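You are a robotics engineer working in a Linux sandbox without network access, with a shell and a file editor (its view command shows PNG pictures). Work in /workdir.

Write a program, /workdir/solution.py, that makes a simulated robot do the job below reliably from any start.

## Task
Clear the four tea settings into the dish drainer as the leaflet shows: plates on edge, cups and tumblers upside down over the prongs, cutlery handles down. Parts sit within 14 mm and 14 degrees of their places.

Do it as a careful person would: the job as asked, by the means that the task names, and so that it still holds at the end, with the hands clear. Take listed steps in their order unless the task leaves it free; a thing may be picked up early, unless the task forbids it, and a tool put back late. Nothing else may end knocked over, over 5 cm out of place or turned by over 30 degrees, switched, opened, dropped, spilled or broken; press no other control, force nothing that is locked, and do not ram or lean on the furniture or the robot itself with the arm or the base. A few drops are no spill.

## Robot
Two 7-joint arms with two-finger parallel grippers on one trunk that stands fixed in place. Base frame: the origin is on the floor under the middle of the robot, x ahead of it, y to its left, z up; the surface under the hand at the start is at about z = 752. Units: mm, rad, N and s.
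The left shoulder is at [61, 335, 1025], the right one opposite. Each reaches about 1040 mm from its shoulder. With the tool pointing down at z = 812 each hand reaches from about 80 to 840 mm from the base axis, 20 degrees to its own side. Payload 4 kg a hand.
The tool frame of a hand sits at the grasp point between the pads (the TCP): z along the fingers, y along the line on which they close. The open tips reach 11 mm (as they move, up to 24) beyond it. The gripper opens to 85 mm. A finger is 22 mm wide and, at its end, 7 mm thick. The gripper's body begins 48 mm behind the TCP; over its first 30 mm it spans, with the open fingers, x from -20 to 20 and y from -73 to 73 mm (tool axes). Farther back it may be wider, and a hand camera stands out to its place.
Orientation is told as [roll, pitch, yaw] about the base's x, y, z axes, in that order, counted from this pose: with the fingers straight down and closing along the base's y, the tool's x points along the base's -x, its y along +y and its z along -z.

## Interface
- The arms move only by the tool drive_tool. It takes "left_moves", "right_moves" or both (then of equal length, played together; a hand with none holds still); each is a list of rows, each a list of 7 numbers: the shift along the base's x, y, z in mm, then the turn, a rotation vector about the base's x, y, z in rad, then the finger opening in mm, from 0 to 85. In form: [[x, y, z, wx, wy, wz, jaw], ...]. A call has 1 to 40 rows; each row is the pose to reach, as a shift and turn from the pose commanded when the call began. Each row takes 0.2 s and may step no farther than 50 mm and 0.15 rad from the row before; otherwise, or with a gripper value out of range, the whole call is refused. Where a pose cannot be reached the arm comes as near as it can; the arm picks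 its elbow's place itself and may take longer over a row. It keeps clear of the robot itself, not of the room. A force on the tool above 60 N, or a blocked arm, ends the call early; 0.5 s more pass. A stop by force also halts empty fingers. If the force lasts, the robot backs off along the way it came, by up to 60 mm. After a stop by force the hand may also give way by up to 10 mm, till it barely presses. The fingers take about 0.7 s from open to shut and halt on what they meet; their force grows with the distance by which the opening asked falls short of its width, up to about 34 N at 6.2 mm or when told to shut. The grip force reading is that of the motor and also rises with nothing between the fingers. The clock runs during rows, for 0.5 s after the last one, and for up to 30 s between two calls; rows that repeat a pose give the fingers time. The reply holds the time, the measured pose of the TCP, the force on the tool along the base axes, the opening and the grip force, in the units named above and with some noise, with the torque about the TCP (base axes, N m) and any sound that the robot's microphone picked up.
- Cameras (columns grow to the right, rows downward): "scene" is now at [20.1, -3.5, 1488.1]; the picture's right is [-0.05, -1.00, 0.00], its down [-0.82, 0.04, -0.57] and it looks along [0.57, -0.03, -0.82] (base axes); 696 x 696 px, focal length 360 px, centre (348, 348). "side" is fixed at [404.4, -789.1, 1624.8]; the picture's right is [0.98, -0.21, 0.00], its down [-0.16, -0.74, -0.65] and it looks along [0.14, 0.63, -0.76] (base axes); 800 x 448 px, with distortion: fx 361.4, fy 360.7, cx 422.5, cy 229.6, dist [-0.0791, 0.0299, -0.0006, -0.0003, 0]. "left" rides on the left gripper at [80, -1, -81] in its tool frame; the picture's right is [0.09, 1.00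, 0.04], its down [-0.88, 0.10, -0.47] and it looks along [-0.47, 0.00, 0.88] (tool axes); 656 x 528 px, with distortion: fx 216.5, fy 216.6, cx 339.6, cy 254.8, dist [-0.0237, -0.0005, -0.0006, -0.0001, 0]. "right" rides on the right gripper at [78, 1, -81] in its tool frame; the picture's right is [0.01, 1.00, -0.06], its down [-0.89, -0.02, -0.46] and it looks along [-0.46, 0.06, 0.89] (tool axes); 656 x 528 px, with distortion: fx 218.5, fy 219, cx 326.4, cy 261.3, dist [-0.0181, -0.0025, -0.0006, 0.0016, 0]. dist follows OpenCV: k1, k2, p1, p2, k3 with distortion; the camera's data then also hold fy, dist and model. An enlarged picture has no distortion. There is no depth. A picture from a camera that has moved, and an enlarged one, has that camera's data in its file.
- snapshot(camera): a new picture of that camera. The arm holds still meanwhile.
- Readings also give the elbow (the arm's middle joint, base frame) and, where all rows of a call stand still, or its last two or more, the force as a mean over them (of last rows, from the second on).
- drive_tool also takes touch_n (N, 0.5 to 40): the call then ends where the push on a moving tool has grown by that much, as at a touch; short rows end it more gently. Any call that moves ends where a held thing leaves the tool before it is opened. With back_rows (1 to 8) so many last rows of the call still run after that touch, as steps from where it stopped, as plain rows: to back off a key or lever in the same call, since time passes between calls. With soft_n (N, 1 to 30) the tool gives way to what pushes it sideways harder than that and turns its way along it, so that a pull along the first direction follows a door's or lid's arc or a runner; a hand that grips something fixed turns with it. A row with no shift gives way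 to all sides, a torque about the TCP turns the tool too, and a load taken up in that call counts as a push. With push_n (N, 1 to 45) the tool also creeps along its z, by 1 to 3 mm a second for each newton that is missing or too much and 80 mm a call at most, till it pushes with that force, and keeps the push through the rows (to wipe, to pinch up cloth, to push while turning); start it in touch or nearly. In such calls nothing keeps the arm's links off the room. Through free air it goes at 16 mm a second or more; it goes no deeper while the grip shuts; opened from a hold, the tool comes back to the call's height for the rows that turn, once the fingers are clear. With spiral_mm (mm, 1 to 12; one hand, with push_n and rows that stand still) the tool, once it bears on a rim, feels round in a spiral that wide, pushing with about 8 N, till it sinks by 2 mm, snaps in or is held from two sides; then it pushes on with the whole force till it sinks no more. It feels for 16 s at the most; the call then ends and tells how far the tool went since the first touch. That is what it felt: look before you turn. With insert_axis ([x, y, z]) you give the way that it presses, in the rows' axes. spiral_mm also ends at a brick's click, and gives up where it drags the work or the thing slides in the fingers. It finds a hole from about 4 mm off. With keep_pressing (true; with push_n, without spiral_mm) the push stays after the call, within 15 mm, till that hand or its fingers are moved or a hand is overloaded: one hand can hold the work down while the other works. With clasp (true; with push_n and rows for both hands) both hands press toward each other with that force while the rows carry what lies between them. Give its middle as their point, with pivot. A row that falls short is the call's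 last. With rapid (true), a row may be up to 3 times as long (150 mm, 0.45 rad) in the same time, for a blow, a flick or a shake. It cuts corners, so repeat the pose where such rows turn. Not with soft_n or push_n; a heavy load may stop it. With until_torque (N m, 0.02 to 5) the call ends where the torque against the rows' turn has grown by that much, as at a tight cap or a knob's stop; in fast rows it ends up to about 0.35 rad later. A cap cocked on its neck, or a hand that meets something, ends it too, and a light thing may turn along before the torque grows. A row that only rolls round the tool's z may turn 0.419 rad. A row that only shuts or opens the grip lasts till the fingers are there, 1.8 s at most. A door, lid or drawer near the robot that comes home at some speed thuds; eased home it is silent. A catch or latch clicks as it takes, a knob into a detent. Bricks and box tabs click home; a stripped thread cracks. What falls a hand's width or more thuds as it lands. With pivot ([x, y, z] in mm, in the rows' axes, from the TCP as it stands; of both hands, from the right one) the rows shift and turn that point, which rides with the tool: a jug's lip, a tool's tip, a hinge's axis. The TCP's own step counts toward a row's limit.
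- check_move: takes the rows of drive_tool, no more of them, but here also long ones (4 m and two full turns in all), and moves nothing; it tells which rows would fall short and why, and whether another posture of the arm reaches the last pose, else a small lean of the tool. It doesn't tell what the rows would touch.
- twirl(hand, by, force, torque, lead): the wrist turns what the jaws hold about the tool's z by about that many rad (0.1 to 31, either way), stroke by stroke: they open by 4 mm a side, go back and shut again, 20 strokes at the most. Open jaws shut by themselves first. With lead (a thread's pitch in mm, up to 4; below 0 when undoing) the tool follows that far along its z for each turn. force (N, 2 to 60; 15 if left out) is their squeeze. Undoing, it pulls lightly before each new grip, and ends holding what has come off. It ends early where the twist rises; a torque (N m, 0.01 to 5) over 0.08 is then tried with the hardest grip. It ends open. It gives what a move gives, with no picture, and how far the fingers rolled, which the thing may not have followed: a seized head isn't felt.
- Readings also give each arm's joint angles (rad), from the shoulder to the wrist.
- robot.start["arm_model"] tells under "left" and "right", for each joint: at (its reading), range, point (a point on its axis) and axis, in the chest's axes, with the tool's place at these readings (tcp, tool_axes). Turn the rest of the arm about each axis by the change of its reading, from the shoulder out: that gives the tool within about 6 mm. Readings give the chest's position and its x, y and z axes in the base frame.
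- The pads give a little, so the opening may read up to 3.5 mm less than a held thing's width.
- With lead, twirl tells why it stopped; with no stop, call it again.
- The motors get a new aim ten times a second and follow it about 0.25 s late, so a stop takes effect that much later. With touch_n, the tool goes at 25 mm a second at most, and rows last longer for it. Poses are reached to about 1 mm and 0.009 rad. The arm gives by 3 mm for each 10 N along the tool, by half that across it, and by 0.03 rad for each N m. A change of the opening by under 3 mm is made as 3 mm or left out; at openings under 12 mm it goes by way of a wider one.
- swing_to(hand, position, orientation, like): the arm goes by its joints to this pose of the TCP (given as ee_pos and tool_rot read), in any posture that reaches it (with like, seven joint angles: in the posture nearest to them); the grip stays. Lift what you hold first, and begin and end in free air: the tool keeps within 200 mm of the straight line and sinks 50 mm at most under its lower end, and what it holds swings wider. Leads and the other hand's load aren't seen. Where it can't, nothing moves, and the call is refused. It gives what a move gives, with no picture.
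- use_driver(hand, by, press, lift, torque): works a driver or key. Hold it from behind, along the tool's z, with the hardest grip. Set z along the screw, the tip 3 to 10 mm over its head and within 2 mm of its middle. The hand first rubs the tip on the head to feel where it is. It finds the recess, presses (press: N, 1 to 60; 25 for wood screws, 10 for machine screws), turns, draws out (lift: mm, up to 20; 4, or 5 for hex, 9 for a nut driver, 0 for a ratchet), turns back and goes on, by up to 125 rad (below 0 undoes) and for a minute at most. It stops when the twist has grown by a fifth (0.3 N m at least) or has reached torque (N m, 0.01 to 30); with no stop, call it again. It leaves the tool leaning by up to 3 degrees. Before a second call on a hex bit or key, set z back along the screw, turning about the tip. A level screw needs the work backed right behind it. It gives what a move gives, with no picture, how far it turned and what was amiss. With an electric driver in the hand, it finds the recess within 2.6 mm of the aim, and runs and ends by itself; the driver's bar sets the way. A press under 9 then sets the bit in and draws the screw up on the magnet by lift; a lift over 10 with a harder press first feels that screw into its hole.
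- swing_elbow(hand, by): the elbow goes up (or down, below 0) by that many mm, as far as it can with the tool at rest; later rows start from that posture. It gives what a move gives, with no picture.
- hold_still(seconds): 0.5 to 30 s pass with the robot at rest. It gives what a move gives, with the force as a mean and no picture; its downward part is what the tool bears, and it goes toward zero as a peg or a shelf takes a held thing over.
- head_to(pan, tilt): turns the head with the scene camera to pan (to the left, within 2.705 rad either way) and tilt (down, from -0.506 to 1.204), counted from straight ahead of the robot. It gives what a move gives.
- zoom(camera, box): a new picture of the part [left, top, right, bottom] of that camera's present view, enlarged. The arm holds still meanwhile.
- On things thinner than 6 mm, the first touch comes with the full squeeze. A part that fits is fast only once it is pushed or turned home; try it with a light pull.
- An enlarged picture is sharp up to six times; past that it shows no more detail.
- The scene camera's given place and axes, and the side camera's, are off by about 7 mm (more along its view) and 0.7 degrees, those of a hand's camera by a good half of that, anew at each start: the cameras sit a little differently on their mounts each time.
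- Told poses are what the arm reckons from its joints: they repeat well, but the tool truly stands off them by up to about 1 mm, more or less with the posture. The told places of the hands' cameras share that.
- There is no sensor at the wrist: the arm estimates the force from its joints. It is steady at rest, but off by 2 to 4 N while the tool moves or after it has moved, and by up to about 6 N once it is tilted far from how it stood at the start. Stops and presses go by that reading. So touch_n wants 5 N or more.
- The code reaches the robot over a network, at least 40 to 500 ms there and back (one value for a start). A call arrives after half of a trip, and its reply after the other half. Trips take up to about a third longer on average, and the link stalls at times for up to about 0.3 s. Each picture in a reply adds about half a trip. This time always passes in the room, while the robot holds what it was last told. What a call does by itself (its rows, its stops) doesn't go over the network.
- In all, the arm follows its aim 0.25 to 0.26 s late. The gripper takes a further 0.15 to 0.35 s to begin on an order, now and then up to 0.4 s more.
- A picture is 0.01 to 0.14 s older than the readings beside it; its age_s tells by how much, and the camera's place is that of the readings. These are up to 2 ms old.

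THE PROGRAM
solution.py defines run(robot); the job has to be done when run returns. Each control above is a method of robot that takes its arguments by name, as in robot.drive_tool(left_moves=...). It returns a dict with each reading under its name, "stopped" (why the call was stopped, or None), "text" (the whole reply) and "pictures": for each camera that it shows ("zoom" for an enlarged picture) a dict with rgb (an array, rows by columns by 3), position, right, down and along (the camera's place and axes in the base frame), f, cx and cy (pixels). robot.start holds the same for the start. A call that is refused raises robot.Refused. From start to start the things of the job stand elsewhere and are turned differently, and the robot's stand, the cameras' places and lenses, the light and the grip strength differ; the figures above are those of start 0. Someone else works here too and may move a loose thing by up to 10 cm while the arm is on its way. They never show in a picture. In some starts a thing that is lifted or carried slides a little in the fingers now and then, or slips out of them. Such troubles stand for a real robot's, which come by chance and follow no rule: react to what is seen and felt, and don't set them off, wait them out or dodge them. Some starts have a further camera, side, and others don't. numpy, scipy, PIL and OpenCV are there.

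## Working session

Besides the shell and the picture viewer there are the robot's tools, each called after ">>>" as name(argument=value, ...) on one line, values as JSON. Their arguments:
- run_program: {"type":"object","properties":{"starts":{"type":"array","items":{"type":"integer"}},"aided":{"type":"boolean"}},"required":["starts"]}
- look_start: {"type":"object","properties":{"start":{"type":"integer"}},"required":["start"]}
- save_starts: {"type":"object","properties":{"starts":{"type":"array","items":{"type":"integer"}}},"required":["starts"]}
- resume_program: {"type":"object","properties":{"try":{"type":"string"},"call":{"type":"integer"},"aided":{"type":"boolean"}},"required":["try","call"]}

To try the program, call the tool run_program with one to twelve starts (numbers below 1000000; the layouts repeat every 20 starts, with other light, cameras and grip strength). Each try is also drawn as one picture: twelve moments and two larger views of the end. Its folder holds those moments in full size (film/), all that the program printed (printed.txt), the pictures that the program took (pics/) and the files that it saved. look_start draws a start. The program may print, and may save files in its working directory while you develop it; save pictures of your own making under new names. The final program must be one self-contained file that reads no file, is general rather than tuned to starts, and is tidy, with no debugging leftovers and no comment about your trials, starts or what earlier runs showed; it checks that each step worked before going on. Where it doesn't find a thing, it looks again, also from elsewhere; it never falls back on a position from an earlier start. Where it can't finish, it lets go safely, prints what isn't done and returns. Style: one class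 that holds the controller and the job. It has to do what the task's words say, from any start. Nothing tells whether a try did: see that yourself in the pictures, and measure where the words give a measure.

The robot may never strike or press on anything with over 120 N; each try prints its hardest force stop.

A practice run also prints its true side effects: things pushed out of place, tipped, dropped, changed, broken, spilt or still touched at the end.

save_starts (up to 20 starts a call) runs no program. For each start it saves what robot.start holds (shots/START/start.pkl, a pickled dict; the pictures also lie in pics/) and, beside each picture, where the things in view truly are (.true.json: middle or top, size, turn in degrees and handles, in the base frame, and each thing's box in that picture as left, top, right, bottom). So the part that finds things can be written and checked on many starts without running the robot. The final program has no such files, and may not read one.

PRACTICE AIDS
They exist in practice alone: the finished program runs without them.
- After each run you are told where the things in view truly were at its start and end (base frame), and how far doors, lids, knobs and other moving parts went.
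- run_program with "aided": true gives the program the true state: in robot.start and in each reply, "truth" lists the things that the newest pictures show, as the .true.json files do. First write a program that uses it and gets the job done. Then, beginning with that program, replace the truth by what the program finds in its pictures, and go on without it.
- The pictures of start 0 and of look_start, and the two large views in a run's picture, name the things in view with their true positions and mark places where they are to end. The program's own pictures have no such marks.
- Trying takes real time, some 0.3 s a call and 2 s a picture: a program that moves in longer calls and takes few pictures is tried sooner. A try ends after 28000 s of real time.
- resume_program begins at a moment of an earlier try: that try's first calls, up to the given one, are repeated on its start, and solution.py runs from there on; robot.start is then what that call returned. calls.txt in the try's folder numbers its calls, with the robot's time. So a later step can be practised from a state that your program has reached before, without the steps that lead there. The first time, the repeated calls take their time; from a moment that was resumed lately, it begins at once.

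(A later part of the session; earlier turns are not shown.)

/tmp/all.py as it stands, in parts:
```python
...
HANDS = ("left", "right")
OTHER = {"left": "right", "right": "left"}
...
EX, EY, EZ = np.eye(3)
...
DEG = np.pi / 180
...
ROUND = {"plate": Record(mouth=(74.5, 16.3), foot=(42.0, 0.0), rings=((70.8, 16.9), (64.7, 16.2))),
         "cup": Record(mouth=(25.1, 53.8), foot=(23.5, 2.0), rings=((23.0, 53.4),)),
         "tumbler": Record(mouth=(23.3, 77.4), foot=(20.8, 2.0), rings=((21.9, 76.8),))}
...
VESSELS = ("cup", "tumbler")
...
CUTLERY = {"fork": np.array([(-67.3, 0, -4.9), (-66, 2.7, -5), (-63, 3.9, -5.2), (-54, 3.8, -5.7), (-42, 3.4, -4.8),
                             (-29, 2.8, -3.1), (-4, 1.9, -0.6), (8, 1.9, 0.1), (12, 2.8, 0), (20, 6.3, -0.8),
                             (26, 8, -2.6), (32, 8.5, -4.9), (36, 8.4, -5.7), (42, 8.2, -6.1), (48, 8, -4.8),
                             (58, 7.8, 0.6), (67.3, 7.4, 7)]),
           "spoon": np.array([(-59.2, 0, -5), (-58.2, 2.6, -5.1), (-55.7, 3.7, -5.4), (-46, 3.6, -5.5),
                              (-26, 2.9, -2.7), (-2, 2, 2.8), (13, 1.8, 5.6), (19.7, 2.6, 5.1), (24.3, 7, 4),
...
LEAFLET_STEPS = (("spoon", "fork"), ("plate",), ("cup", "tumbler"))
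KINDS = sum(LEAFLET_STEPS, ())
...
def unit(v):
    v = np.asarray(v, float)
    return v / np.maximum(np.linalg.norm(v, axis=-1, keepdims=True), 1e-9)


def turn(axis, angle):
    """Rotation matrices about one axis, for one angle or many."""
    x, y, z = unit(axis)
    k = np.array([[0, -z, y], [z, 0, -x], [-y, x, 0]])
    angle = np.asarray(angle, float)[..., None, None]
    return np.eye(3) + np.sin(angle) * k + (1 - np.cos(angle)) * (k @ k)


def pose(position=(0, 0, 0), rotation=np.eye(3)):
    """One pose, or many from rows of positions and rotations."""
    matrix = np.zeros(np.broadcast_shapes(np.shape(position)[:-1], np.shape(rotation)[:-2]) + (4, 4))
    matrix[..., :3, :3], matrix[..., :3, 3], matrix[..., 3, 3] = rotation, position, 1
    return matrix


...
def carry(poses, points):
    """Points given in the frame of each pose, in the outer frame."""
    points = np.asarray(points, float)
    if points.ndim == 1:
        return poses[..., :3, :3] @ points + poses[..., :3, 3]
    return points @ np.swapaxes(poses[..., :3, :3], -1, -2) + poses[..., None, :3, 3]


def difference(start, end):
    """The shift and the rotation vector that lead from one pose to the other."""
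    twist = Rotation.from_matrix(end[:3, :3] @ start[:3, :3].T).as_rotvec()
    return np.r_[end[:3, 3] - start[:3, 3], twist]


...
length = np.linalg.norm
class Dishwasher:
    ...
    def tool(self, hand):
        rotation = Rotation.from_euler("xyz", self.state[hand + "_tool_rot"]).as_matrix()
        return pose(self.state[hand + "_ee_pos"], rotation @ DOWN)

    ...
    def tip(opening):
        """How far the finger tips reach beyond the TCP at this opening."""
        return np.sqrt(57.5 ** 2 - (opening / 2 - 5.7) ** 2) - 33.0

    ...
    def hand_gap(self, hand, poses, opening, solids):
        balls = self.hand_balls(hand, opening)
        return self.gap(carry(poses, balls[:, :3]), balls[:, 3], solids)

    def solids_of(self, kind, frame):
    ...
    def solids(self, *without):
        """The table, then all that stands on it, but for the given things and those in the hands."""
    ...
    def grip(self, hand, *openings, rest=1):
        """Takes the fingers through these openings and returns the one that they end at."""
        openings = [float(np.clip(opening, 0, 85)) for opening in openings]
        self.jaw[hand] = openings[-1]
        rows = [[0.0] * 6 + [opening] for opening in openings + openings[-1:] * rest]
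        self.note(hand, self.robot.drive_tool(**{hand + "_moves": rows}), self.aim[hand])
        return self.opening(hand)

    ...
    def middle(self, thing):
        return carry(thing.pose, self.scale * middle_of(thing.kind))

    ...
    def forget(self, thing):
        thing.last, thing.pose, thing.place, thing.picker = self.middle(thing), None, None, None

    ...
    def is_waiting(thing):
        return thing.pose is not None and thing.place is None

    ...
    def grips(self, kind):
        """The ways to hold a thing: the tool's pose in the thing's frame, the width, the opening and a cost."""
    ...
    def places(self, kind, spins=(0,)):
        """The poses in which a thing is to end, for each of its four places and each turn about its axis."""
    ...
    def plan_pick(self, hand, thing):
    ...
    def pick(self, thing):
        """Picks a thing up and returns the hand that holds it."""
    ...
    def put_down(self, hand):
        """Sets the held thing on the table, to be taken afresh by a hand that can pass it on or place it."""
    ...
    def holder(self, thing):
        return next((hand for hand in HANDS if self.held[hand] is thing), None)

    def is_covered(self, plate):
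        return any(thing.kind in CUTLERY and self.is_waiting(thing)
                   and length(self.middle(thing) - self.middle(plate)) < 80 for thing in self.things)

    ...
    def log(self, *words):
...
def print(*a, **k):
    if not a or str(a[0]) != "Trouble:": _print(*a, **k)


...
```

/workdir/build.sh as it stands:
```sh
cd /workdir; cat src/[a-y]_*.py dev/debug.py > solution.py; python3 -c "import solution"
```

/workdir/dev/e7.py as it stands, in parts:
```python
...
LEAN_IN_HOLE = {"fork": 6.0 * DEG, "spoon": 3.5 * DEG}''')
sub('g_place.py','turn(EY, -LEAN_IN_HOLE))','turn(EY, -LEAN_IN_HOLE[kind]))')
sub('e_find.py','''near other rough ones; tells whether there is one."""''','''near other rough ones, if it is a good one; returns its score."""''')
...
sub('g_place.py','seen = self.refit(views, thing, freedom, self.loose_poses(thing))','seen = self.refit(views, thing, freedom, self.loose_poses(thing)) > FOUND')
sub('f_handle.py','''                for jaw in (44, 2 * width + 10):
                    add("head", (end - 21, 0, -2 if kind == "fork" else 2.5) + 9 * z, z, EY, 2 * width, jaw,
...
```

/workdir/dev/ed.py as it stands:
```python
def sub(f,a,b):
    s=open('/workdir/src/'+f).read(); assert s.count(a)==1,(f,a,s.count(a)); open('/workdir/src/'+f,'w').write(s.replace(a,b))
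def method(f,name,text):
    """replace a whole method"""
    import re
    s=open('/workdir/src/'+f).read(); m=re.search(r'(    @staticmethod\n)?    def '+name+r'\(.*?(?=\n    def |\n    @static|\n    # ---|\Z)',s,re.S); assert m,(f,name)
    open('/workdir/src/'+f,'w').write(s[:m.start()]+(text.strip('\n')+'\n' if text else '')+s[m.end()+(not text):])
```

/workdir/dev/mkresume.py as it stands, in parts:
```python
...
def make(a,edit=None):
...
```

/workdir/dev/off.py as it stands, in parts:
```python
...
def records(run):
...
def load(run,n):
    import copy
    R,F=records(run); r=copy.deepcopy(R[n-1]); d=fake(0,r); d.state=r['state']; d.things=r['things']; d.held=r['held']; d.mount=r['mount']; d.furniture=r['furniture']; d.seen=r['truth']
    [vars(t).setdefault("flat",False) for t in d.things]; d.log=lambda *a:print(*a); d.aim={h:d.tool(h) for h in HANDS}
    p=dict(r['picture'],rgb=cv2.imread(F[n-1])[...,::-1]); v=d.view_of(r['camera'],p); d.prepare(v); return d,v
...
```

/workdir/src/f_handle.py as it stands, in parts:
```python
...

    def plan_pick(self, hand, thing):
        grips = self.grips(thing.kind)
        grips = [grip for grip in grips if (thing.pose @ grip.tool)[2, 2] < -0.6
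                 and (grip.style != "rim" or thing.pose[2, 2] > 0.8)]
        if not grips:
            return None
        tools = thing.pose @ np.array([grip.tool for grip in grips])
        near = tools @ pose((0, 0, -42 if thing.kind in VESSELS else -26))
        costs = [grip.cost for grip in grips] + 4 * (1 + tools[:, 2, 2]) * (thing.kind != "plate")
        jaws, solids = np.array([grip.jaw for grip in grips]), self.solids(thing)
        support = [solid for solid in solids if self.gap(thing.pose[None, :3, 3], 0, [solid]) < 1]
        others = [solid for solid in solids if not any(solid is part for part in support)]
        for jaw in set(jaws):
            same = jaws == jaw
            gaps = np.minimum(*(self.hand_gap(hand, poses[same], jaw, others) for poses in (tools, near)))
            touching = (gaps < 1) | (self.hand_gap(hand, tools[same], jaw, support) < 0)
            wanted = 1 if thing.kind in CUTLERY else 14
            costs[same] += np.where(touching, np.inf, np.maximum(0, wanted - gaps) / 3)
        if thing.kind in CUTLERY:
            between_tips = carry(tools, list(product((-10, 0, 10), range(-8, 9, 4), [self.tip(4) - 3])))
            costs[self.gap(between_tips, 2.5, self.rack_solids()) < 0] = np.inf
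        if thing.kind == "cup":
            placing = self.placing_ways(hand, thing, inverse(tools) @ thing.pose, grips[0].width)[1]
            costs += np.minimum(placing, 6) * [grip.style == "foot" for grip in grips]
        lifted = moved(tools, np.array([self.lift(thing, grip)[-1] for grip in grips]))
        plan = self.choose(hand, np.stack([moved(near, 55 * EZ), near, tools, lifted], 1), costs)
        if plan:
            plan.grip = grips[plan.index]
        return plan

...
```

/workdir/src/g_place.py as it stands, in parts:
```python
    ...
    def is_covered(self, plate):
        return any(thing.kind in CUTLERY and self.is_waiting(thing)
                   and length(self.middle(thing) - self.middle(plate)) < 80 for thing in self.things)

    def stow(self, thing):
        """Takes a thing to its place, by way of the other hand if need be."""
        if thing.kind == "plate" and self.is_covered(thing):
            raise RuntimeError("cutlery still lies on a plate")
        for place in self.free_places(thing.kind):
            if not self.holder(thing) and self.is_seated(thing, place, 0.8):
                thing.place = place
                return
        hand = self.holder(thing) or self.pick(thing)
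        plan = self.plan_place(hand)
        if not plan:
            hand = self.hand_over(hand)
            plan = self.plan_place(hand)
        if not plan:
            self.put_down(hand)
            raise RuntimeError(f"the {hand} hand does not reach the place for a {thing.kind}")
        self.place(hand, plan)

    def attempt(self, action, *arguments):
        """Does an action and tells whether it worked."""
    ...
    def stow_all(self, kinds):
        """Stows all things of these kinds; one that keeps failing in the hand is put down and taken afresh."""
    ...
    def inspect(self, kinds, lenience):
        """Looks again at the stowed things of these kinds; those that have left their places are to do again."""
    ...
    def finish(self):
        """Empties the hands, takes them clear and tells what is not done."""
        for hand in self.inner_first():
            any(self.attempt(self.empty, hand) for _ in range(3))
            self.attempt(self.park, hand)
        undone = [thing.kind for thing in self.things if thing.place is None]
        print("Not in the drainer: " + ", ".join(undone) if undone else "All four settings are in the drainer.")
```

View /workdir/dev/m.png

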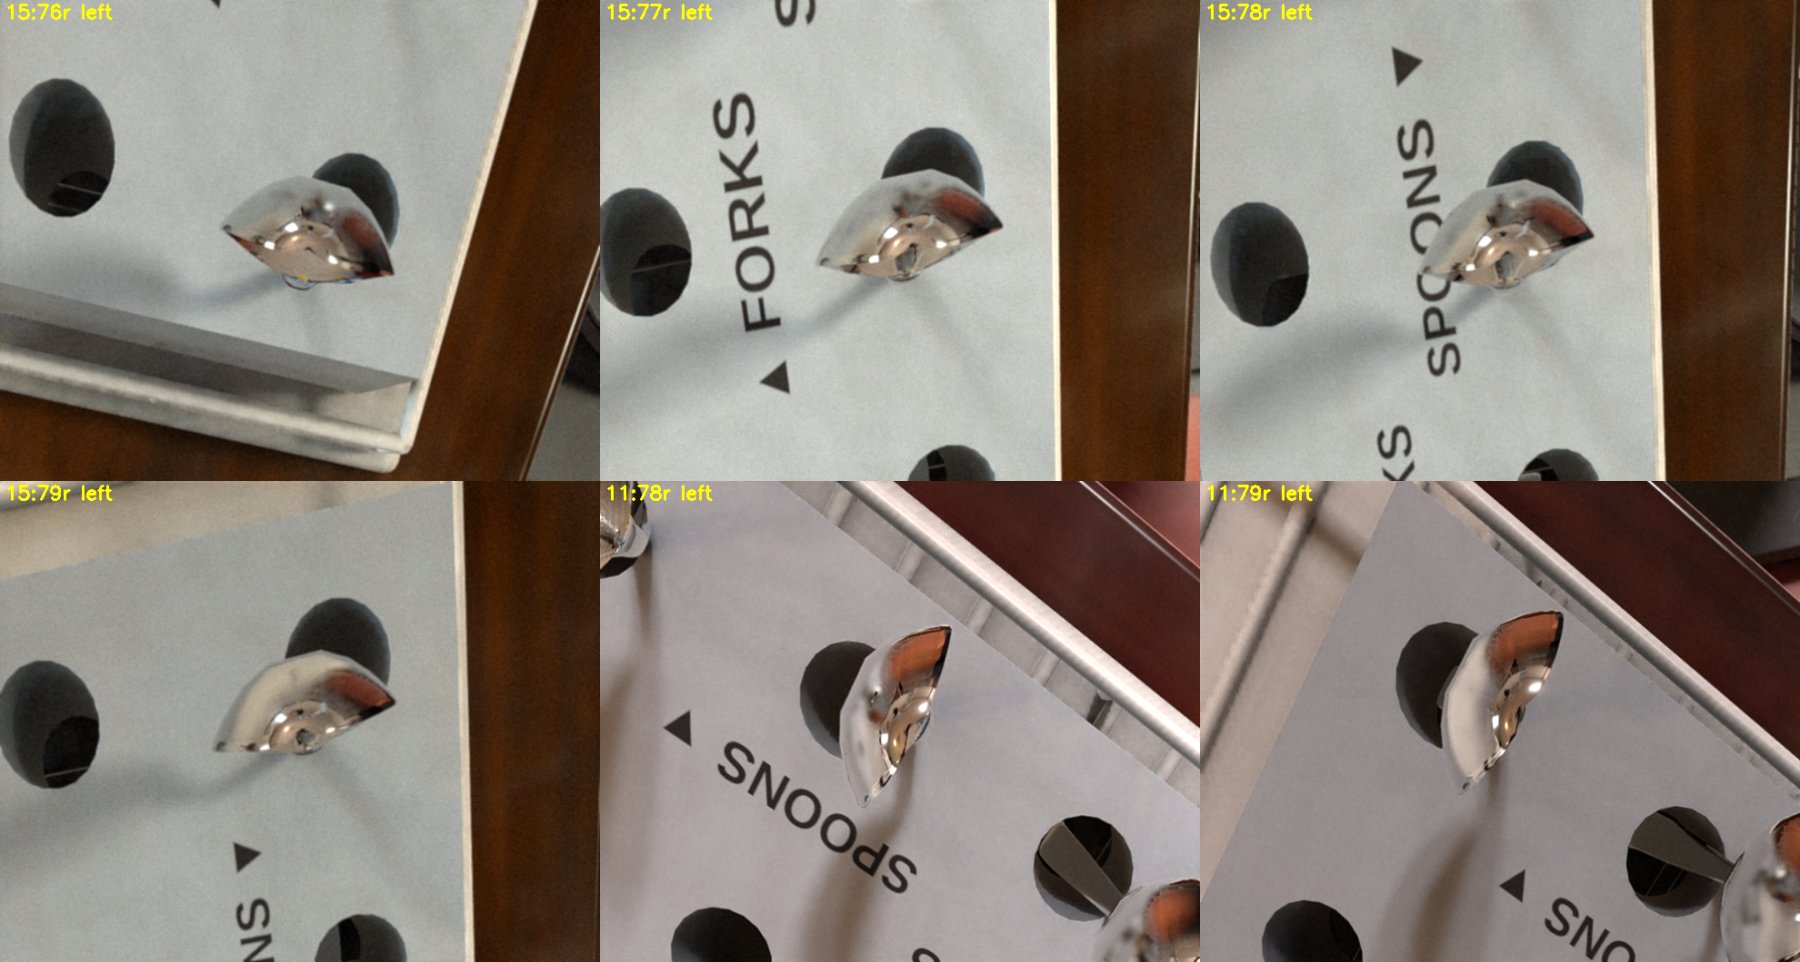

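```bash
cd /workdir/dev && export OMP_NUM_THREADS=1 OPENBLAS_NUM_THREADS=1; cat > t45.py <<'P'
from off import *
for run,n,place,a,b in (('041_start15',76,0,(222,229),(394,274)),('041_start15',77,1,(218,263),(402,225)),('041_start15',78,2,(217,273),(393,236)),('041_start15',79,3,(213,748-481),(396,702-481)),('041_start11',78,2,(262,806-481),(349,626-481)),('041_start11',79,3,(261,794-481),(361,613-481))):
    d,v=load(run,n); t=next(t for t in d.things if t.kind=='spoon' and t.place==place)
    h,w=v.rgb.shape[:2]; px=np.array([a,b])*[w/600,h/481]; rays=np.c_[(px-v.centre)/v.focal,np.ones(2)]@v.pose[:3,:3].T
    c=carry(t.pose,d.scale*np.array([38.3,0,3])); x=t.pose[:3,0]; o=v.pose[:3,3]
    P=o+rays*(((c-o)@x)/(rays@x))[:,None]; y=unit(P[1]-P[0]); y*=np.sign(y@t.pose[:3,1])
    T=pose(t.pose[:3,3],np.c_[x,y,np.cross(x,y)]); tw=difference(d.places('spoon')[place,0],T)[3:]@d.rack[:3,:3]/DEG
    print(run,place,'width %.1f'%length(P[1]-P[0]),tw,'total %.1f'%length(tw))
P
python3 -W ignore t45.py; grep -v "refit\|drainer" ../runs/041_start10/log.txt | cut -c1-170 | grep "TROUBLE\|=====\|SEAT"
```

```text
041_start15 0 width 23.2 [-5.14 -7.1  -1.34] total 8.9
041_start15 1 width 23.2 [-6.45 -4.01  0.07] total 7.6
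041_start15 2 width 23.8 [-4.87 -6.94 -0.45] total 8.5
041_start15 3 width 23.6 [-5.32 -3.64  1.87] total 6.7
041_start11 2 width 23.7 [ 4.31 -5.72  2.71] total 7.7
041_start11 3 width 23.9 [-0.86 -5.37 -0.47] total 5.5
 101 ===== spoon 0
 153 SEAT spoon 3 [-4.9  1.1 -0.7] [-0.1 -2.   5.4]
 153 ===== spoon 0
 207 SEAT spoon 2 [-0.5  0.6 -0.5] [-0.6 -6.3  3.3]
 207 ===== spoon 0
 280 SEAT spoon 0 [-2.5 -0.  -3. ] [-0.7 -4.1 -1.1]
 280 ===== spoon 0
 352 SEAT spoon 1 [-1.9  0.6  0.3] [-0.7 -4.3 -1.8]
 352 ===== inspect
 358 SEAT spoon 0 [-2.1  0.4 -2.2] [ 0.1 -4.9 -0.8]
 362 SEAT spoon 1 [-1.9 -0.   0.5] [-1.7 -5.5 -5.8]
 366 SEAT spoon 2 [-1.4  0.6 -0.3] [-0.4 -3.8 -0.9]
 369 SEAT spoon 3 [-5.2  2.5  0.1] [ 1.1 -1.5  2.2]
```

```bash
cd /workdir/dev && export OMP_NUM_THREADS=1 OPENBLAS_NUM_THREADS=1; cat > t46.py <<'P'
from off import *
R,F=records('041_start10'); n=max(r['n'] for r in R if r['state']['clock']<209)
d,v=load('041_start10',n)
for t in d.things:
    if t.pose is not None and t.pose[1,3]<-300: print(t.kind,d.middle(t))
sp=min((t for t in d.things if t.kind=='spoon' and t.place is None),key=lambda t:t.pose[0,3])
print(d.table,d.scale)
for tilt in (0,2,4):
  for dz in (-2,0,1):
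    sp.pose=pose((575,-524,763+dz),turn(EZ,125*DEG)@turn(EY,tilt*DEG)); sp.last=d.middle(sp)
    p=d.plan_pick('right',sp); print(tilt,dz,p and (p.cost,p.grip.style,p.grip.jaw))
sp.pose=pose((575,-524,763),turn(EZ,125*DEG))
G=[g for g in d.grips('spoon') if (sp.pose@g.tool)[2,2]<-.99 and g.jaw==14 and g.tool[1,1]>0]
for g in G:
    T=sp.pose@g.tool
    print(g.style,carry(g.tool,(0,0,d.tip(6))),[(t.kind,round(float(d.hand_gap('right',T[None],14,d.solids_of(t.kind,t.pose))[0]),1)) for t in d.things if t is not sp and t.pose is not None and length(d.middle(t)-d.middle(sp))<120], d.hand_gap('right',T[None],14,d.solids()[:1]))
P
python3 -W ignore t46.py
```

```text
spoon [ 367.37 -493.23  777.42]
spoon [ 650.28 -476.9   777.42]
fork [ 380.92 -452.8   779.05]
fork [ 636.04 -446.42  779.05]
plate [ 644.48 -466.22  765.63]
plate [ 374.85 -473.14  765.63]
cup [ 455.65 -622.61  784.76]
cup [ 644.05 -592.18  784.76]
tumbler [ 342.73 -609.34  796.81]
tumbler [ 548.81 -611.4   796.81]
757.3087242276141 1.0206590973558227
0 -2 None
0 0 None
0 1 None
2 -2 None
2 0 None
2 1 (np.float64(7.572548802008011), 'shallow', 19)
4 -2 None
4 0 (np.float64(7.60537119512083), 'shallow', 19)
4 1 (np.float64(7.605462219394509), 'shallow', 19)
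handle [-12.     0.    -9.99] [('spoon', 13.8), ('fork', 40.3), ('plate', -6.2), ('cup', 28.4), ('tumbler', 11.2)] [-4.]
handle [-12.     0.    -7.49] [('spoon', 13.7), ('fork', 41.4), ('plate', -5.0), ('cup', 30.9), ('tumbler', 12.3)] [-1.85]
shallow [-12.     0.    -4.99] [('spoon', 13.7), ('fork', 42.6), ('plate', -6.2), ('cup', 33.4), ('tumbler', 13.6)] [0.65]
shallow [-12.     0.    -1.99] [('spoon', 13.9), ('fork', 44.1), ('plate', -6.2), ('cup', 36.4), ('tumbler', 13.8)] [3.65]
shallow [-12.     0.     1.01] [('spoon', 13.8), ('fork', 44.1), ('plate', -5.7), ('cup', 38.4), ('tumbler', 14.3)] [6.65]
handle [-3.    0.   -7.93] [('spoon', 8.7), ('fork', 33.6), ('plate', -5.2), ('cup', 30.4), ('tumbler', 19.8)] [-2.29]
handle [-3.    0.   -5.43] [('spoon', 8.6), ('fork', 35.0), ('plate', -7.4), ('cup', 32.9), ('tumbler', 20.8)] [0.21]
shallow [-3.    0.   -2.93] [('spoon', 8.7), ('fork', 35.5), ('plate', -7.4), ('cup', 35.4), ('tumbler', 21.5)] [2.71]
shallow [-3.    0.    0.07] [('spoon', 8.9), ('fork', 35.5), ('plate', -7.2), ('cup', 38.4), ('tumbler', 21.8)] [5.71]
shallow [-3.    0.    3.07] [('spoon', 8.7), ('fork', 35.5), ('plate', -4.2), ('cup', 41.4), ('tumbler', 22.4)] [8.71]
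handle [-21.     0.   -12.05] [('spoon', 16.7), ('fork', 47.6), ('plate', -4.0), ('cup', 26.3), ('tumbler', 3.0)] [-4.]
handle [-21.     0.    -9.55] [('spoon', 18.2), ('fork', 48.5), ('plate', -3.9), ('cup', 28.8), ('tumbler', 4.3)] [-3.91]
shallow [-21.     0.    -7.05] [('spoon', 18.9), ('fork', 49.5), ('plate', -3.6), ('cup', 29.4), ('tumbler', 5.9)] [-1.41]
shallow [-21.     0.    -4.05] [('spoon', 18.9), ('fork', 50.7), ('plate', -4.0), ('cup', 29.4), ('tumbler', 6.3)] [1.59]
shallow [-21.     0.    -1.05] [('spoon', 19.1), ('fork', 52.1), ('plate', -4.0), ('cup', 29.4), ('tumbler', 6.7)] [4.59]
handle [ 6.    0.   -6.21] [('spoon', 7.6), ('fork', 27.1), ('plate', -6.7), ('cup', 32.1), ('tumbler', 28.5)] [-0.56]
handle [ 6.    0.   -3.71] [('spoon', 7.6), ('fork', 27.1), ('plate', -7.5), ('cup', 34.6), ('tumbler', 29.4)] [1.94]
shallow [ 6.    0.   -1.21] [('spoon', 8.0), ('fork', 27.0), ('plate', -7.5), ('cup', 37.1), ('tumbler', 29.7)] [4.44]
shallow [6.   0.   1.79] [('spoon', 7.7), ('fork', 27.0), ('plate', -5.4), ('cup', 40.1), ('tumbler', 30.1)] [7.44]
shallow [6.   0.   4.79] [('spoon', 7.6), ('fork', 27.2), ('plate', -2.4), ('cup', 43.1), ('tumbler', 30.7)] [10.44]
handle [-33.     0.   -14.18] [('spoon', 23.0), ('fork', 58.2), ('plate', 0.4), ('cup', 17.4), ('tumbler', -5.8)] [-4.]
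handle [-33.     0.   -11.68] [('spoon', 24.1), ('fork', 58.8), ('plate', 0.4), ('cup', 17.4), ('tumbler', -3.4)] [-4.]
shallow [-33.     0.    -9.18] [('spoon', 25.3), ('fork', 59.6), ('plate', 0.5), ('cup', 17.4), ('tumbler', -2.0)] [-3.54]
shallow [-33.     0.    -6.18] [('spoon', 27.0), ('fork', 60.6), ('plate', 0.4), ('cup', 17.4), ('tumbler', -2.0)] [-0.54]
shallow [-33.     0.    -3.18] [('spoon', 28.3), ('fork', 61.7), ('plate', 0.4), ('cup', 17.4), ('tumbler', -1.9)] [2.46]
handle [-45.     0.   -15.86] [('spoon', 32.1), ('fork', 69.1), ('plate', 6.2), ('cup', 5.4), ('tumbler', -7.8)] [-4.72]
handle [-45.     0.   -13.36] [('spoon', 32.9), ('fork', 69.7), ('plate', 6.2), ('cup', 5.4), ('tumbler', -7.3)] [-4.]
shallow [-45.     0.   -10.86] [('spoon', 33.8), ('fork', 70.2), ('plate', 6.2), ('cup', 5.4), ('tumbler', -7.3)] [-4.]
shallow [-45.     0.    -7.86] [('spoon', 35.0), ('fork', 71.1), ('plate', 6.4), ('cup', 5.4), ('tumbler', -7.3)] [-2.22]
shallow [-45.     0.    -4.86] [('spoon', 36.4), ('fork', 72.0), ('plate', 6.2), ('cup', 5.4), ('tumbler', -7.3)] [0.78]
```

```bash
cd /workdir/dev && export OMP_NUM_THREADS=1 OPENBLAS_NUM_THREADS=1; cat ed.py; cat r144.py; cat > e60.py <<'P'
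from ed import *
sub('f_handle','''    def plan_pick(self, hand, thing):
''','''    def plan_pick(self, hand, thing, *without):
''')
sub('f_handle','''for grip in grips]), self.solids(thing)
''','''for grip in grips]), self.solids(thing, *without)
''')
sub('g_place','''        return any(thing.kind in CUTLERY and self.is_waiting(thing)
                   and length(self.middle(thing) - self.middle(plate)) < 80 for thing in self.things)
''','''        return plate.kind == "plate" and any(
            length(self.middle(thing) - self.middle(plate)) < 80 and self.middle(thing)[2] > self.table + 11
            for thing in self.things if thing.kind in CUTLERY and self.is_waiting(thing))

    def picking_cost(self, thing, *without):
        plans = [self.plan_pick(hand, thing, *without) for hand in HANDS]
        return min((plan.cost for plan in plans if plan), default=np.inf)

    def clear_way(self, thing):
        """If crockery hems a thing in, sets aside the piece that is most in the way."""
        near = [other for other in self.things if other.kind in ROUND and other is not thing and other.pose is not None
                and length(self.middle(other) - self.middle(thing)) < 150]
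        if self.picking_cost(thing) < np.inf or self.picking_cost(thing, *near) == np.inf:
            return
        movable = [other for other in near if not self.is_covered(other) and self.picking_cost(other) < np.inf]
        costs = [min(self.picking_cost(thing, other), 30) + 3 * (other.kind == "plate") + 5 * (other.place is not None)
                 + length(self.middle(other) - self.middle(thing)) / 50 for other in movable]
        self.log("in the way", [other.kind for other in movable], np.array(costs))  # DEBUG
        if movable:
            self.put_down(self.pick(movable[np.argmin(costs)]))
''')
sub('g_place','''        if thing.kind == "plate" and self.is_covered(thing):''','''        if self.is_covered(thing):''')
sub('g_place','''        hand = self.holder(thing) or self.pick(thing)
''','''        if thing.tries > 2 and not self.holder(thing):
            self.clear_way(thing)
        hand = self.holder(thing) or self.pick(thing)
''')
P
```

```text
def sub(f,a,b):
    s=open('/workdir/src/'+f).read(); assert s.count(a)==1,(f,a,s.count(a)); open('/workdir/src/'+f,'w').write(s.replace(a,b))
def method(f,name,text):
    """replace a whole method"""
    import re
    s=open('/workdir/src/'+f).read(); m=re.search(r'(    @staticmethod\n)?    def '+name+r'\(.*?(?=\n    def |\n    @static|\n    # ---|\Z)',s,re.S); assert m,(f,name)
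    open('/workdir/src/'+f,'w').write(s[:m.start()]+(text.strip('\n')+'\n' if text else '')+s[m.end()+(not text):])
from mkresume import *
def flat(d,run):
    t=d.held['right']; t.flat=True; t.grip=d.pinched_head('spoon'); t.last=None
def nospoon(d,run):
    for t in d.things:
        if t.kind=='spoon' and t.pose is None: t.tries=99
def down(d,run):
    nospoon(d,run); d.pre="d.attempt(d.put_down,'right')"
make('033s144:189',flat); make('033s144:234'); make('033s144:1272',nospoon); make('033s144:1650',down)
```

```bash
cd /workdir/dev && export OMP_NUM_THREADS=1 OPENBLAS_NUM_THREADS=1; python3 - <<'P'
s=open('e60.py').read().replace("'f_handle'","'f_handle.py'").replace("'g_place'","'g_place.py'")
s=s.replace('''            self.put_down(self.pick(movable[np.argmin(costs)]))
''','''            neighbour = movable[np.argmin(costs)]
            hand = self.pick(neighbour)
            self.put_down(hand, hand)
            raise RuntimeError(f"a {neighbour.kind} had to be set aside to get at a {thing.kind}")
''')
s+='''
sub('g_place.py',"def put_down(self, hand):","def put_down(self, hand, picker=None):")
sub('g_place.py',"picker = OTHER[hand] if thing.kind in VESSELS else hand","picker = picker or (OTHER[hand] if thing.kind in VESSELS else hand)")
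sub('g_place.py',"75 if thing.kind in VESSELS else 95","85 if thing.kind in VESSELS else 105")
method('g_place.py','clear_table',"""
    def clear_table(self):
        \\"\\"\\"Takes the leaflet's steps in turn, and at last sees to cutlery that was shaken and to all that is left.\\"\\"\\"
        if any(self.attempt(self.take_bearings) for _ in range(3)):
            for kinds in LEAFLET_STEPS:
                self.stow_all(kinds)
                self.inspect(kinds, 1.0)
                self.stow_all(kinds)
            self.inspect(LEAFLET_STEPS[0], 1.3)
            for thing in self.things:
                thing.tries = 0
            self.stow_all(KINDS)
        self.finish()
""")
'''
open('e60.py','w').write(s)
P
python3 e60.py && cd .. && sh build.sh && cd dev && mkdir -p res_old && mv res/*.pkl res_old/ 2>/dev/null; cat > r10.py <<'P'
from mkresume import *
def lost(d,run):
    t=min((t for t in d.things if t.kind=='spoon' and t.place is None),key=lambda t:t.pose[0,3]); d.forget(t); t.last=np.array([560,-480,880.])
make('041s10:207:all',lost)
P
python3 -W ignore r10.py; ls res
```

```text
041_start10 (141, 207.5, 'zoom') [('spoon', True), ('spoon', False), ('fork', False), ('fork', False)]
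208.pkl
```

>>> resume_program(try="040_start10", call=154, aided=true)

```text
start 10: the program ran to its end; ended at 356 s after 74 calls; force stops 0; side effects: none; picture: runs/042_start10/film.png
truly, at the start (base frame, mm): dish drainer middle [559.0, -152.0, 806.0], turned -86.0 degrees; blue cake plate middle [483.0, 208.0, 766.0], turned -92.0 degrees; cake fork middle [484.0, 229.0, 778.0], turned -2.0 degrees; coffee spoon middle [484.0, 191.0, 776.0], turned 178.0 degrees; blue cup middle [456.0, -615.0, 784.0], turned 83.0 degrees; yellow tumbler middle [550.0, 335.0, 796.0], turned 108.0 degrees; blue cake plate middle [654.0, 186.0, 766.0], turned -123.0 degrees; cake fork middle [666.0, 203.0, 778.0], turned -33.0 degrees; coffee spoon middle [643.0, 164.0, 777.0], turned 147.0 degrees; blue cup middle [648.0, 366.0, 784.0], turned 86.0 degrees; yellow tumbler middle [548.0, -613.0, 796.0], turned 73.0 degrees; blue cake plate middle [375.0, -473.0, 766.0], turned -110.0 degrees; cake fork middle [382.0, -453.0, 778.0], turned -19.0 degrees; coffee spoon middle [367.0, -493.0, 776.0], turned 160.0 degrees; blue cup middle [652.0, -599.0, 784.0], turned -37.0 degrees; yellow tumbler middle [461.0, 331.0, 796.0], turned -122.0 degrees
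truly, at the end (base frame, mm): dish drainer middle [559.0, -152.0, 806.0], turned -86.0 degrees; blue cake plate middle [483.0, 208.0, 766.0], turned -92.0 degrees; cake fork middle [484.0, 229.0, 778.0], turned -2.0 degrees; coffee spoon middle [443.0, -109.0, 828.0], turned 96.0 degrees; blue cup middle [456.0, -615.0, 784.0], turned 83.0 degrees; yellow tumbler middle [550.0, 335.0, 796.0], turned 108.0 degrees; blue cake plate middle [654.0, 186.0, 766.0], turned -123.0 degrees; cake fork middle [666.0, 203.0, 778.0], turned -33.0 degrees; coffee spoon middle [441.0, -64.0, 828.0], turned 99.0 degrees; blue cup middle [648.0, 366.0, 784.0], turned 86.0 degrees; yellow tumbler middle [548.0, -613.0, 796.0], turned 73.0 degrees; blue cake plate middle [375.0, -473.0, 766.0], turned -110.0 degrees; cake fork middle [382.0, -453.0, 778.0], turned -19.0 degrees; coffee spoon middle [579.0, -520.0, 763.0], turned 126.0 degrees; blue cup middle [652.0, -599.0, 784.0], turned -37.0 degrees; yellow tumbler middle [461.0, 331.0, 796.0], turned -122.0 degrees
(kinds)
    ~~~~~~~~~~~~~^^^^^^^
  File "solution.py", line 1912, in stow_all
    worked = self.attempt(self.search if thing.pose is None else self.stow, thing)
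  File "solution.py", line 1891, in attempt
    self.log("TROUBLE", trouble); self.trouble(trouble)  # DEBUG
                                  ~~~~~~~~~~~~^^^^^^^^^
  File "solution.py", line 1983, in trouble
    if self.state["clock"] > getattr(self, "limit", 3300): raise ValueError("practice time is up")
                                                           ^^^^^^^^^^^^^^^^^^^^^^^^^^^^^^^^^^^^^^^
ValueError: practice time is up
```

```bash
cd /workdir/dev && export OMP_NUM_THREADS=1 OPENBLAS_NUM_THREADS=1; sed -i "s/d.forget(t);/d.forget(t); d.limit=3300;/" r10.py && python3 -W ignore r10.py; cd ..; grep -v "refit\|drainer" runs/042_start10/log.txt | cut -c1-170 | head -24
```

```text
041_start10 (141, 207.5, 'zoom') [('spoon', True), ('spoon', False), ('fork', False), ('fork', False)]
 234 ===== spoon 0
 242 SEARCH spoon 8 [54.5 53.8 45.8 46.3 45.7 45.  44.9 43.6 44.4 42.7 40.5 39.3]
 264   examined 11 [ 687.  -524.6  772.3] [28.9 40.4 25.1 40.2]
 282   examined 14 [ 595.5 -420.8  772.3] [27.  40.2 31.2 37.7]
 297   examined 17 [ 569.6 -515.9  772.3] [58.9 43.6 59.  42.8]
 297   v17 found spoon 0.59 [ 579. -520.  763.] y126 t13 | err [0.2 0.5 0. ] y126 t18  [0.2 0.2 1.3]
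 297 ===== spoon 0
 297 TROUBLE no hand gets at a spoon
 297 ===== spoon 1
 307 SEARCH spoon 25 [55.4 50.5 49.5 47.7 48.7 49.  45.6 45.5 44.2 45.5 44.  44.5]
 323   examined 28 [ 687.3 -524.4  772.3] [29.5 25.3 28.1 39.5]
 340   examined 31 [ 595.1 -421.7  772.3] [28.2 32.1 26.8 42.1]
 356   examined 34 [ 569.5 -515.8  772.3] [60.2 44.  49.3 44.9]
 356   v34 found spoon 0.60 [ 579. -519.  763.] y126 t12 | err [ 0.   0.8 -0.5] y126 t18  [0.1 0.1 1.9]
 356 ===== spoon 1
 356 TROUBLE no hand gets at a spoon
 356 Traceback (most recent call last):
  File "solution.py", line 1888, in attempt
    action(*arguments)
    ~~~~~~^^^^^^^^^^^^
  File "solution.py", line 1875, in stow
    hand = self.holder(thing) or self.pick(thing)
                                 ~~~~~~~~~^^^^^^^
  File "solution.py", line 1483, in pick
```

>>> resume_program(try="040_start10", call=154, aided=true)

```text
start 10: the program ran to its end; ended at 3511 s after 1908 calls; force stops 0; side effects: tea glass2 on the floor; used fork was pushed out of place; picture: runs/043_start10/film.png
truly, at the start (base frame, mm): dish drainer middle [559.0, -152.0, 806.0], turned -86.0 degrees; blue cake plate middle [483.0, 208.0, 766.0], turned -92.0 degrees; cake fork middle [484.0, 229.0, 778.0], turned -2.0 degrees; coffee spoon middle [484.0, 191.0, 776.0], turned 178.0 degrees; blue cup middle [456.0, -615.0, 784.0], turned 83.0 degrees; yellow tumbler middle [550.0, 335.0, 796.0], turned 108.0 degrees; blue cake plate middle [654.0, 186.0, 766.0], turned -123.0 degrees; cake fork middle [666.0, 203.0, 778.0], turned -33.0 degrees; coffee spoon middle [643.0, 164.0, 777.0], turned 147.0 degrees; blue cup middle [648.0, 366.0, 784.0], turned 86.0 degrees; yellow tumbler middle [548.0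, -613.0, 796.0], turned 73.0 degrees; blue cake plate middle [375.0, -473.0, 766.0], turned -110.0 degrees; cake fork middle [382.0, -453.0, 778.0], turned -19.0 degrees; coffee spoon middle [367.0, -493.0, 776.0], turned 160.0 degrees; blue cup middle [652.0, -599.0, 784.0], turned -37.0 degrees; yellow tumbler middle [461.0, 331.0, 796.0], turned -122.0 degrees
truly, at the end (base frame, mm): dish drainer middle [559.0, -152.0, 806.0], turned -86.0 degrees; blue cake plate middle [599.0, 32.0, 849.0], turned 3.0 degrees; cake fork middle [491.0, -101.0, 835.0], turned 95.0 degrees; coffee spoon middle [443.0, -109.0, 828.0], turned 96.0 degrees; blue cup middle [533.0, -305.0, 795.0], turned -86.0 degrees; yellow tumbler middle [662.0, -193.0, 807.0], turned 152.0 degrees; blue cake plate middle [602.0, -17.0, 848.0], turned -3.0 degrees; cake fork middle [487.0, -56.0, 835.0], turned 92.0 degrees; coffee spoon middle [441.0, -64.0, 828.0], turned 99.0 degrees; blue cup middle [670.0, -296.0, 795.0], turned -87.0 degrees; yellow tumbler middle [527.0, -203.0, 807.0], turned 141.0 degrees; blue cake plate middle [606.0, -66.0, 849.0], turned -16.0 degrees; cake fork middle [134.0, -179.0, 51.0], turned 118.0 degrees; coffee spoon middle [436.0, -19.0, 828.0], turned 89.0 degrees; blue cup middle [467.0, -312.0, 795.0], turned -86.0 degrees; yellow tumbler middle [593.0, 634.0, 29.0], turned 169.0 degrees
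(KINDS)
    ~~~~~~~~~~~~~^^^^^^^
  File "solution.py", line 1912, in stow_all
    worked = self.attempt(self.search if thing.pose is None else self.stow, thing)
  File "solution.py", line 1891, in attempt
    self.log("TROUBLE", trouble); self.trouble(trouble)  # DEBUG
                                  ~~~~~~~~~~~~^^^^^^^^^
  File "solution.py", line 1983, in trouble
    if self.state["clock"] > getattr(self, "limit", 3300): raise ValueError("practice time is up")
                                                           ^^^^^^^^^^^^^^^^^^^^^^^^^^^^^^^^^^^^^^^
ValueError: practice time is up
```

```bash
cd /workdir; grep -v "refit\|drainer\|SEARCH\|examined" runs/043_start10/log.txt | grep "TROUBLE\|in the way\|put down\|found\|sound\|left the tool" | cut -c1-230 | head -60
```

```text
 296   v17 found spoon 0.58 [ 579. -520.  763.] y126 t12 | err [ 0.1  0.4 -0.1] y126 t18  [0.3 0.2 1.2]
 296 TROUBLE no hand gets at a spoon
 357   v34 found spoon 0.59 [ 579. -520.  763.] y126 t13 | err [0.2 0.3 0.1] y126 t18  [0.4 0.3 0.9]
 357 TROUBLE no hand gets at a spoon
 418   v51 found spoon 0.50 [ 580. -519.  762.] y124 t9 | err [ 0.5  0.7 -1.2] y126 t18  [-1.  -0.5  3.8]
 418 TROUBLE no hand gets at a spoon
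 485   v68 found spoon 0.61 [ 579. -519.  763.] y126 t13 | err [ 0.2  0.5 -0.4] y126 t18  [0.2 0.2 1.3]
 686    short: right stopped in row 3 (right hand): the held thing left the tool; the commanded pose is now the measured one [ 0.3  0.5  0.1  0.   0.  -0. ] [-0.3  0.3  0.1  2.1 -0.   0.8  0. ] ['clock: 686.4', "right joints allow
 689 TROUBLE a fork slipped out of the right hand
 690    short: left stopped in row 1 (right hand): the held thing left the tool; the commanded pose is now the measured one [-186.5  224.4   69.1    0.1    1.1    2.7] [-0.9  1.1 -1.3  1.5  0.3  1.1  1.3] ['clock: 689.8', "left jo
 736   v116 found fork 0.37 [ 530. -579.  759.] y-6 t168
 736 TROUBLE no hand gets at a fork
 855   v143 found fork 0.41 [ 471. -761.  767.] y-18 t3
 912 TROUBLE the left hand did not get hold of a fork
 944 TROUBLE the left hand did not get hold of a fork
 975 TROUBLE the left hand did not get hold of a fork
 975 put down right fork [439.8 146.7  26.8] [ 0.2 -0.   1. ]
1032   v165 found fork 0.51 [ 746. -577.  788.] y-0 t22
1113 in the way ['plate', 'cup', 'tumbler'] [ 9.2 32.  32.1]
1134 put down right plate [327.2  28.8  93.7] [-0.5  0.2  0.9]
1154 TROUBLE a plate had to be set aside to get at a spoon
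1184   v188 found plate 0.82 [ 679. -465.  766.] y10 t1
1298 TROUBLE the left hand did not get hold of a fork
1326 TROUBLE the left hand did not get hold of a fork
1345 TROUBLE a fork has slid in the fingers
1345 put down right fork [304.6 -78.3  36.9] [-0.5  0.9 -0. ]
1540   v245 found fork 0.45 [ 526. -434.  770.] y65 t72
1587 TROUBLE the left hand did not get hold of a fork
1616 TROUBLE the left hand did not get hold of a fork
1644 TROUBLE the left hand did not get hold of a fork
1644 put down right fork [358.6 -64.7  29. ] [-0.2  1.  -0. ]
1820   v292 found fork 0.42 [ 528. -514.  774.] y-3 t79
1838    short: right stopped in row 3 (right hand): the held thing left the tool; the commanded pose is now the measured one [ 0.1 -0.2  0.1 -0.   0.   0. ] [-0.5  0.6 -0.3  1.6  0.5  1.  -0.1] ['clock: 1838.2', "right joints allo
1841 TROUBLE a fork slipped out of the right hand
1908   v311 found fork 0.38 [ 519. -539.  768.] y23 t99
1957 TROUBLE the left hand did not get hold of a fork
1983 TROUBLE the left hand did not get hold of a fork
2010 TROUBLE the left hand did not get hold of a fork
2010 put down right fork [382.6 -51.2  21.2] [-0.  1.  0.]
2510    short: left stopped in row 16 (left hand): the held thing left the tool; the commanded pose is now the measured one [ 0.8 -1.1 -0.3  0.  -0.   0. ] [-0.9  1.4 -1.2  1.5 -0.4  1.1 -2.3] ['clock: 2510.4', "left joints allow 
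2513 TROUBLE a tumbler slipped out of the left hand
2672 TROUBLE a tumbler is nowhere to be seen
2833 TROUBLE a tumbler is nowhere to be seen
3020 TROUBLE a tumbler is nowhere to be seen
3342   v587 found fork 0.43 [ 523. -514.  765.] y127 t98
3511 TROUBLE a tumbler is nowhere to be seen
    self.log("TROUBLE", trouble); self.trouble(trouble)  # DEBUG
```

```bash
cd /workdir; awk '$1>=660 && $1<=870' runs/043_start10/log.txt | grep -v "drainer" | cut -c1-520 | grep -v "refit [ctp]"; awk '$1>=2490 && $1<=2515' runs/043_start10/log.txt | grep -v "drainer" | cut -c1-620
```

```text
 660 seated at -2.8 [-2.1, 0.5, 1.8]
 666   v98 FIT fork 0.48 [492. -70. 836.] y32 t108 | err [  4.9 -14.2   0.6] y92 t96  [-18.7   2.    1.8] d [  4.4 -13.4   2.2 -14.5   1.5 -83. ] 1 0.35 0.61
 666 SEAT fork 2 [ 8.   3.2 -0.6] [ -7.2 -19.3 -83.1]
 670   v100 FIT fork 0.47 [487. -56. 834.] y91 t96 | err [ 0.  -0.2 -0.9] y92 t96  [-2.8  5.7 -1. ] d [-0.6  0.6  0.7  0.1  0.4  2.2] 0 0.43 0.47 0.48 0.46
 670 SEAT fork 2 [-6.3 -0.7 -2.1] [-0.4 -6.1  2.1]
 670 ===== fork 0
 677   v101 refit fork 0.65 [ 381. -452.  779.] y-19 t2 | err [-0.8  0.8  1. ] y-19 t9  [-0.7 -1.9  5. ] d [0.3 0.6 0.  0.  0.  0.8]
 677 pick right handle cost 0.3 z [-0.  0. -1.] jaw 19 [-0.6  0.4 -0.3  2.1  0.1  0.7 -0.1]
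 680   v102 refit fork 0.64 [ 382. -452.  779.] y-20 t2 | err [-0.4  1.1  1. ] y-19 t9  [-0.6 -1.4  5. ] d [ 0.4  0.4  0.   0.   0.  -0.5]
 684 gripped 6.5 want 6.0 [-2.3, -0.9, 1.1]
 686    short: right stopped in row 3 (right hand): the held thing left the tool; the commanded pose is now the measured one [ 0.3  0.5  0.1  0.   0.  -0. ] [-0.3  0.3  0.1  2.1 -0.   0.8  0. ] ['clock: 686.4', "right joints allow a turn about the tool's z of: [4.538, -4.363]", 'stopped in row 3 (right hand): the held thing left the tool; the commanded pose is now the measured one']
 689 TROUBLE a fork slipped out of the right hand
 689 ===== fork 1
 690    short: left stopped in row 1 (right hand): the held thing left the tool; the commanded pose is now the measured one [-186.5  224.4   69.1    0.1    1.1    2.7] [-0.9  1.1 -1.3  1.5  0.3  1.1  1.3] ['clock: 689.8', "left joints allow a turn about the tool's z of: [2.443, -5.236]", 'stopped in row 1 (right hand): the held thing left the tool; the commanded pose is now the measured one']
 704 SEARCH fork 110 [38.7 35.5 33.1 36.9 35.6 32.2 30.9 30.  35.5 29.7 39.5 27.8]
 720   examined 113 [ 520.6 -364.7  772.3] [38.3 32.1 36.8 34. ]
 736   v116 refit spoon 0.60 [ 580. -519.  763.] y125 t13 | err [ 0.7  0.8 -0.4] y126 t18  [-0.5 -0.3  1.3] d [ 1.1  0.8  0.   0.   0.  -0.9]
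 736   examined 116 [ 510.6 -567.7  772.3] [37.2 33.9 37.3 40. ]
 736   v116 found fork 0.37 [ 530. -579.  759.] y-6 t168
 736 ===== fork 1
 736 TROUBLE no hand gets at a fork
 736 ===== fork 2
 746 SEARCH fork 124 [38.7 37.8 33.8 38.1 30.1 35.6 37.4 38.  34.7 30.7 34.1 35.4]
 760   v127 refit spoon 0.64 [ 579. -519.  763.] y125 t13 | err [ 0.4  0.8 -0.4] y126 t18  [-0.1 -0.1  1.3] d [-0.3 -0.   0.  -0.  -0.   0.4]
 760   examined 127 [ 526.5 -569.   772.3] [34.  39.5 33.5 39.5]
 778   v130 refit spoon 0.57 [ 579. -519.  763.] y126 t13 | err [-0.2  1.3 -0.4] y126 t18  [0.2 0.1 1.3] d [-0.6  0.5  0.   0.   0.   0.4]
 778   examined 130 [ 572.6 -455.5  772.3] [25.1 30.1 21.1 29.3]
 795   v133 refit spoon 0.65 [ 579. -519.  763.] y126 t13 | err [-0.1  1.4 -0.4] y126 t18  [0.2 0.2 1.3] d [0.1 0.1 0.  0.  0.  0. ]
 795   examined 133 [ 637.2 -546.3  772.3] [28.1 28.9 26.8 31.5]
 804 SEARCH fork 134 [ 6.9 23.9 23.8 11.4 13.9  5.7 14.5 10.1  9.3  8.2  5.7  4.1]
 804 SEARCH fork 134 [38.8 37.7 39.8 37.7 36.4 35.2 31.9 32.4 35.8 29.9 26.4 34.9]
 820   v137 refit spoon 0.60 [ 579. -519.  763.] y126 t13 | err [-0.3  1.  -0.4] y126 t18  [0.1 0.1 1.3] d [-0.2 -0.4  0.   0.   0.  -0.1]
 820   examined 137 [ 526.5 -568.4  772.3] [37.8 35.4 35.9 35.4]
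 838   examined 140 [ 447.7 -751.1  772.3] [41.4 37.8 32.6 35.1]
 855   v143 refit spoon 0.65 [ 579. -519.  763.] y126 t13 | err [-0.1  0.7 -0.4] y126 t18  [0.1 0.1 1.3] d [ 0.2 -0.3  0.  -0.  -0.  -0. ]
 855   examined 143 [ 574.3 -572.3  772.3] [31.3 36.7 34.  34.2]
 855   v143 found fork 0.41 [ 471. -761.  767.] y-18 t3
 855 ===== fork 2
 869   v144 refit fork 0.63 [ 471. -761.  767.] y-17 t3 d [ 0.6  0.   0.  -0.   0.   0.9]
 869 pick right shallow cost 2.3 z [-0.  0. -1.] jaw 19 [-1.1  0.9 -0.6  1.1  0.4  1.2  0.3]
2494   v414 refit tumbler 0.73 [549. 336. 797.] y-0 t0 | err [-0.6  0.7  0.8] y108 t0   d [-0.7  1.6  0.   0.   0.   0. ]
2494   v414 refit tumbler 0.78 [461. 332. 797.] y-0 t0 | err [0.1 0.8 0.8] y-122 t0   d [-0.9  2.   0.   0.   0.  -0. ]
2494 pick left mouth cost 0.1 z [ 0.  0. -1.] jaw 68 [-0.7  0.5 -0.9  1.8  0.5  1.1 -2. ]
2497   v415 refit tumbler 0.69 [549. 336. 797.] y-0 t0 | err [-0.9  0.8  0.8] y108 t0   d [-0.3  0.1  0.   0.   0.   0. ]
2497   v415 refit tumbler 0.79 [461. 332. 797.] y-0 t0 | err [-0.   0.8  0.8] y-122 t0   d [-0.1 -0.1  0.   0.   0.   0. ]
2502 gripped 48.1 want 48.2 [-1.4, -0.6, 1.2]
2504 meet cost 4.6 [-299.   27.  265.] [-0.9  1.4 -1.2  1.5 -0.4  1.1 -2.2] [-0.3  1.2 -0.9  1.6 -1.2  0.8  1.4]
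2510    short: left stopped in row 16 (left hand): the held thing left the tool; the commanded pose is now the measured one [ 0.8 -1.1 -0.3  0.  -0.   0. ] [-0.9  1.4 -1.2  1.5 -0.4  1.1 -2.3] ['clock: 2510.4', "left joints allow a turn about the tool's z of: [6.283, -1.222]", 'heard: thud', 'stopped in row 16 (left hand): the held thing left the tool; the commanded pose is now the measured one']
2513 TROUBLE a tumbler slipped out of the left hand
2513 ===== tumbler 1
```

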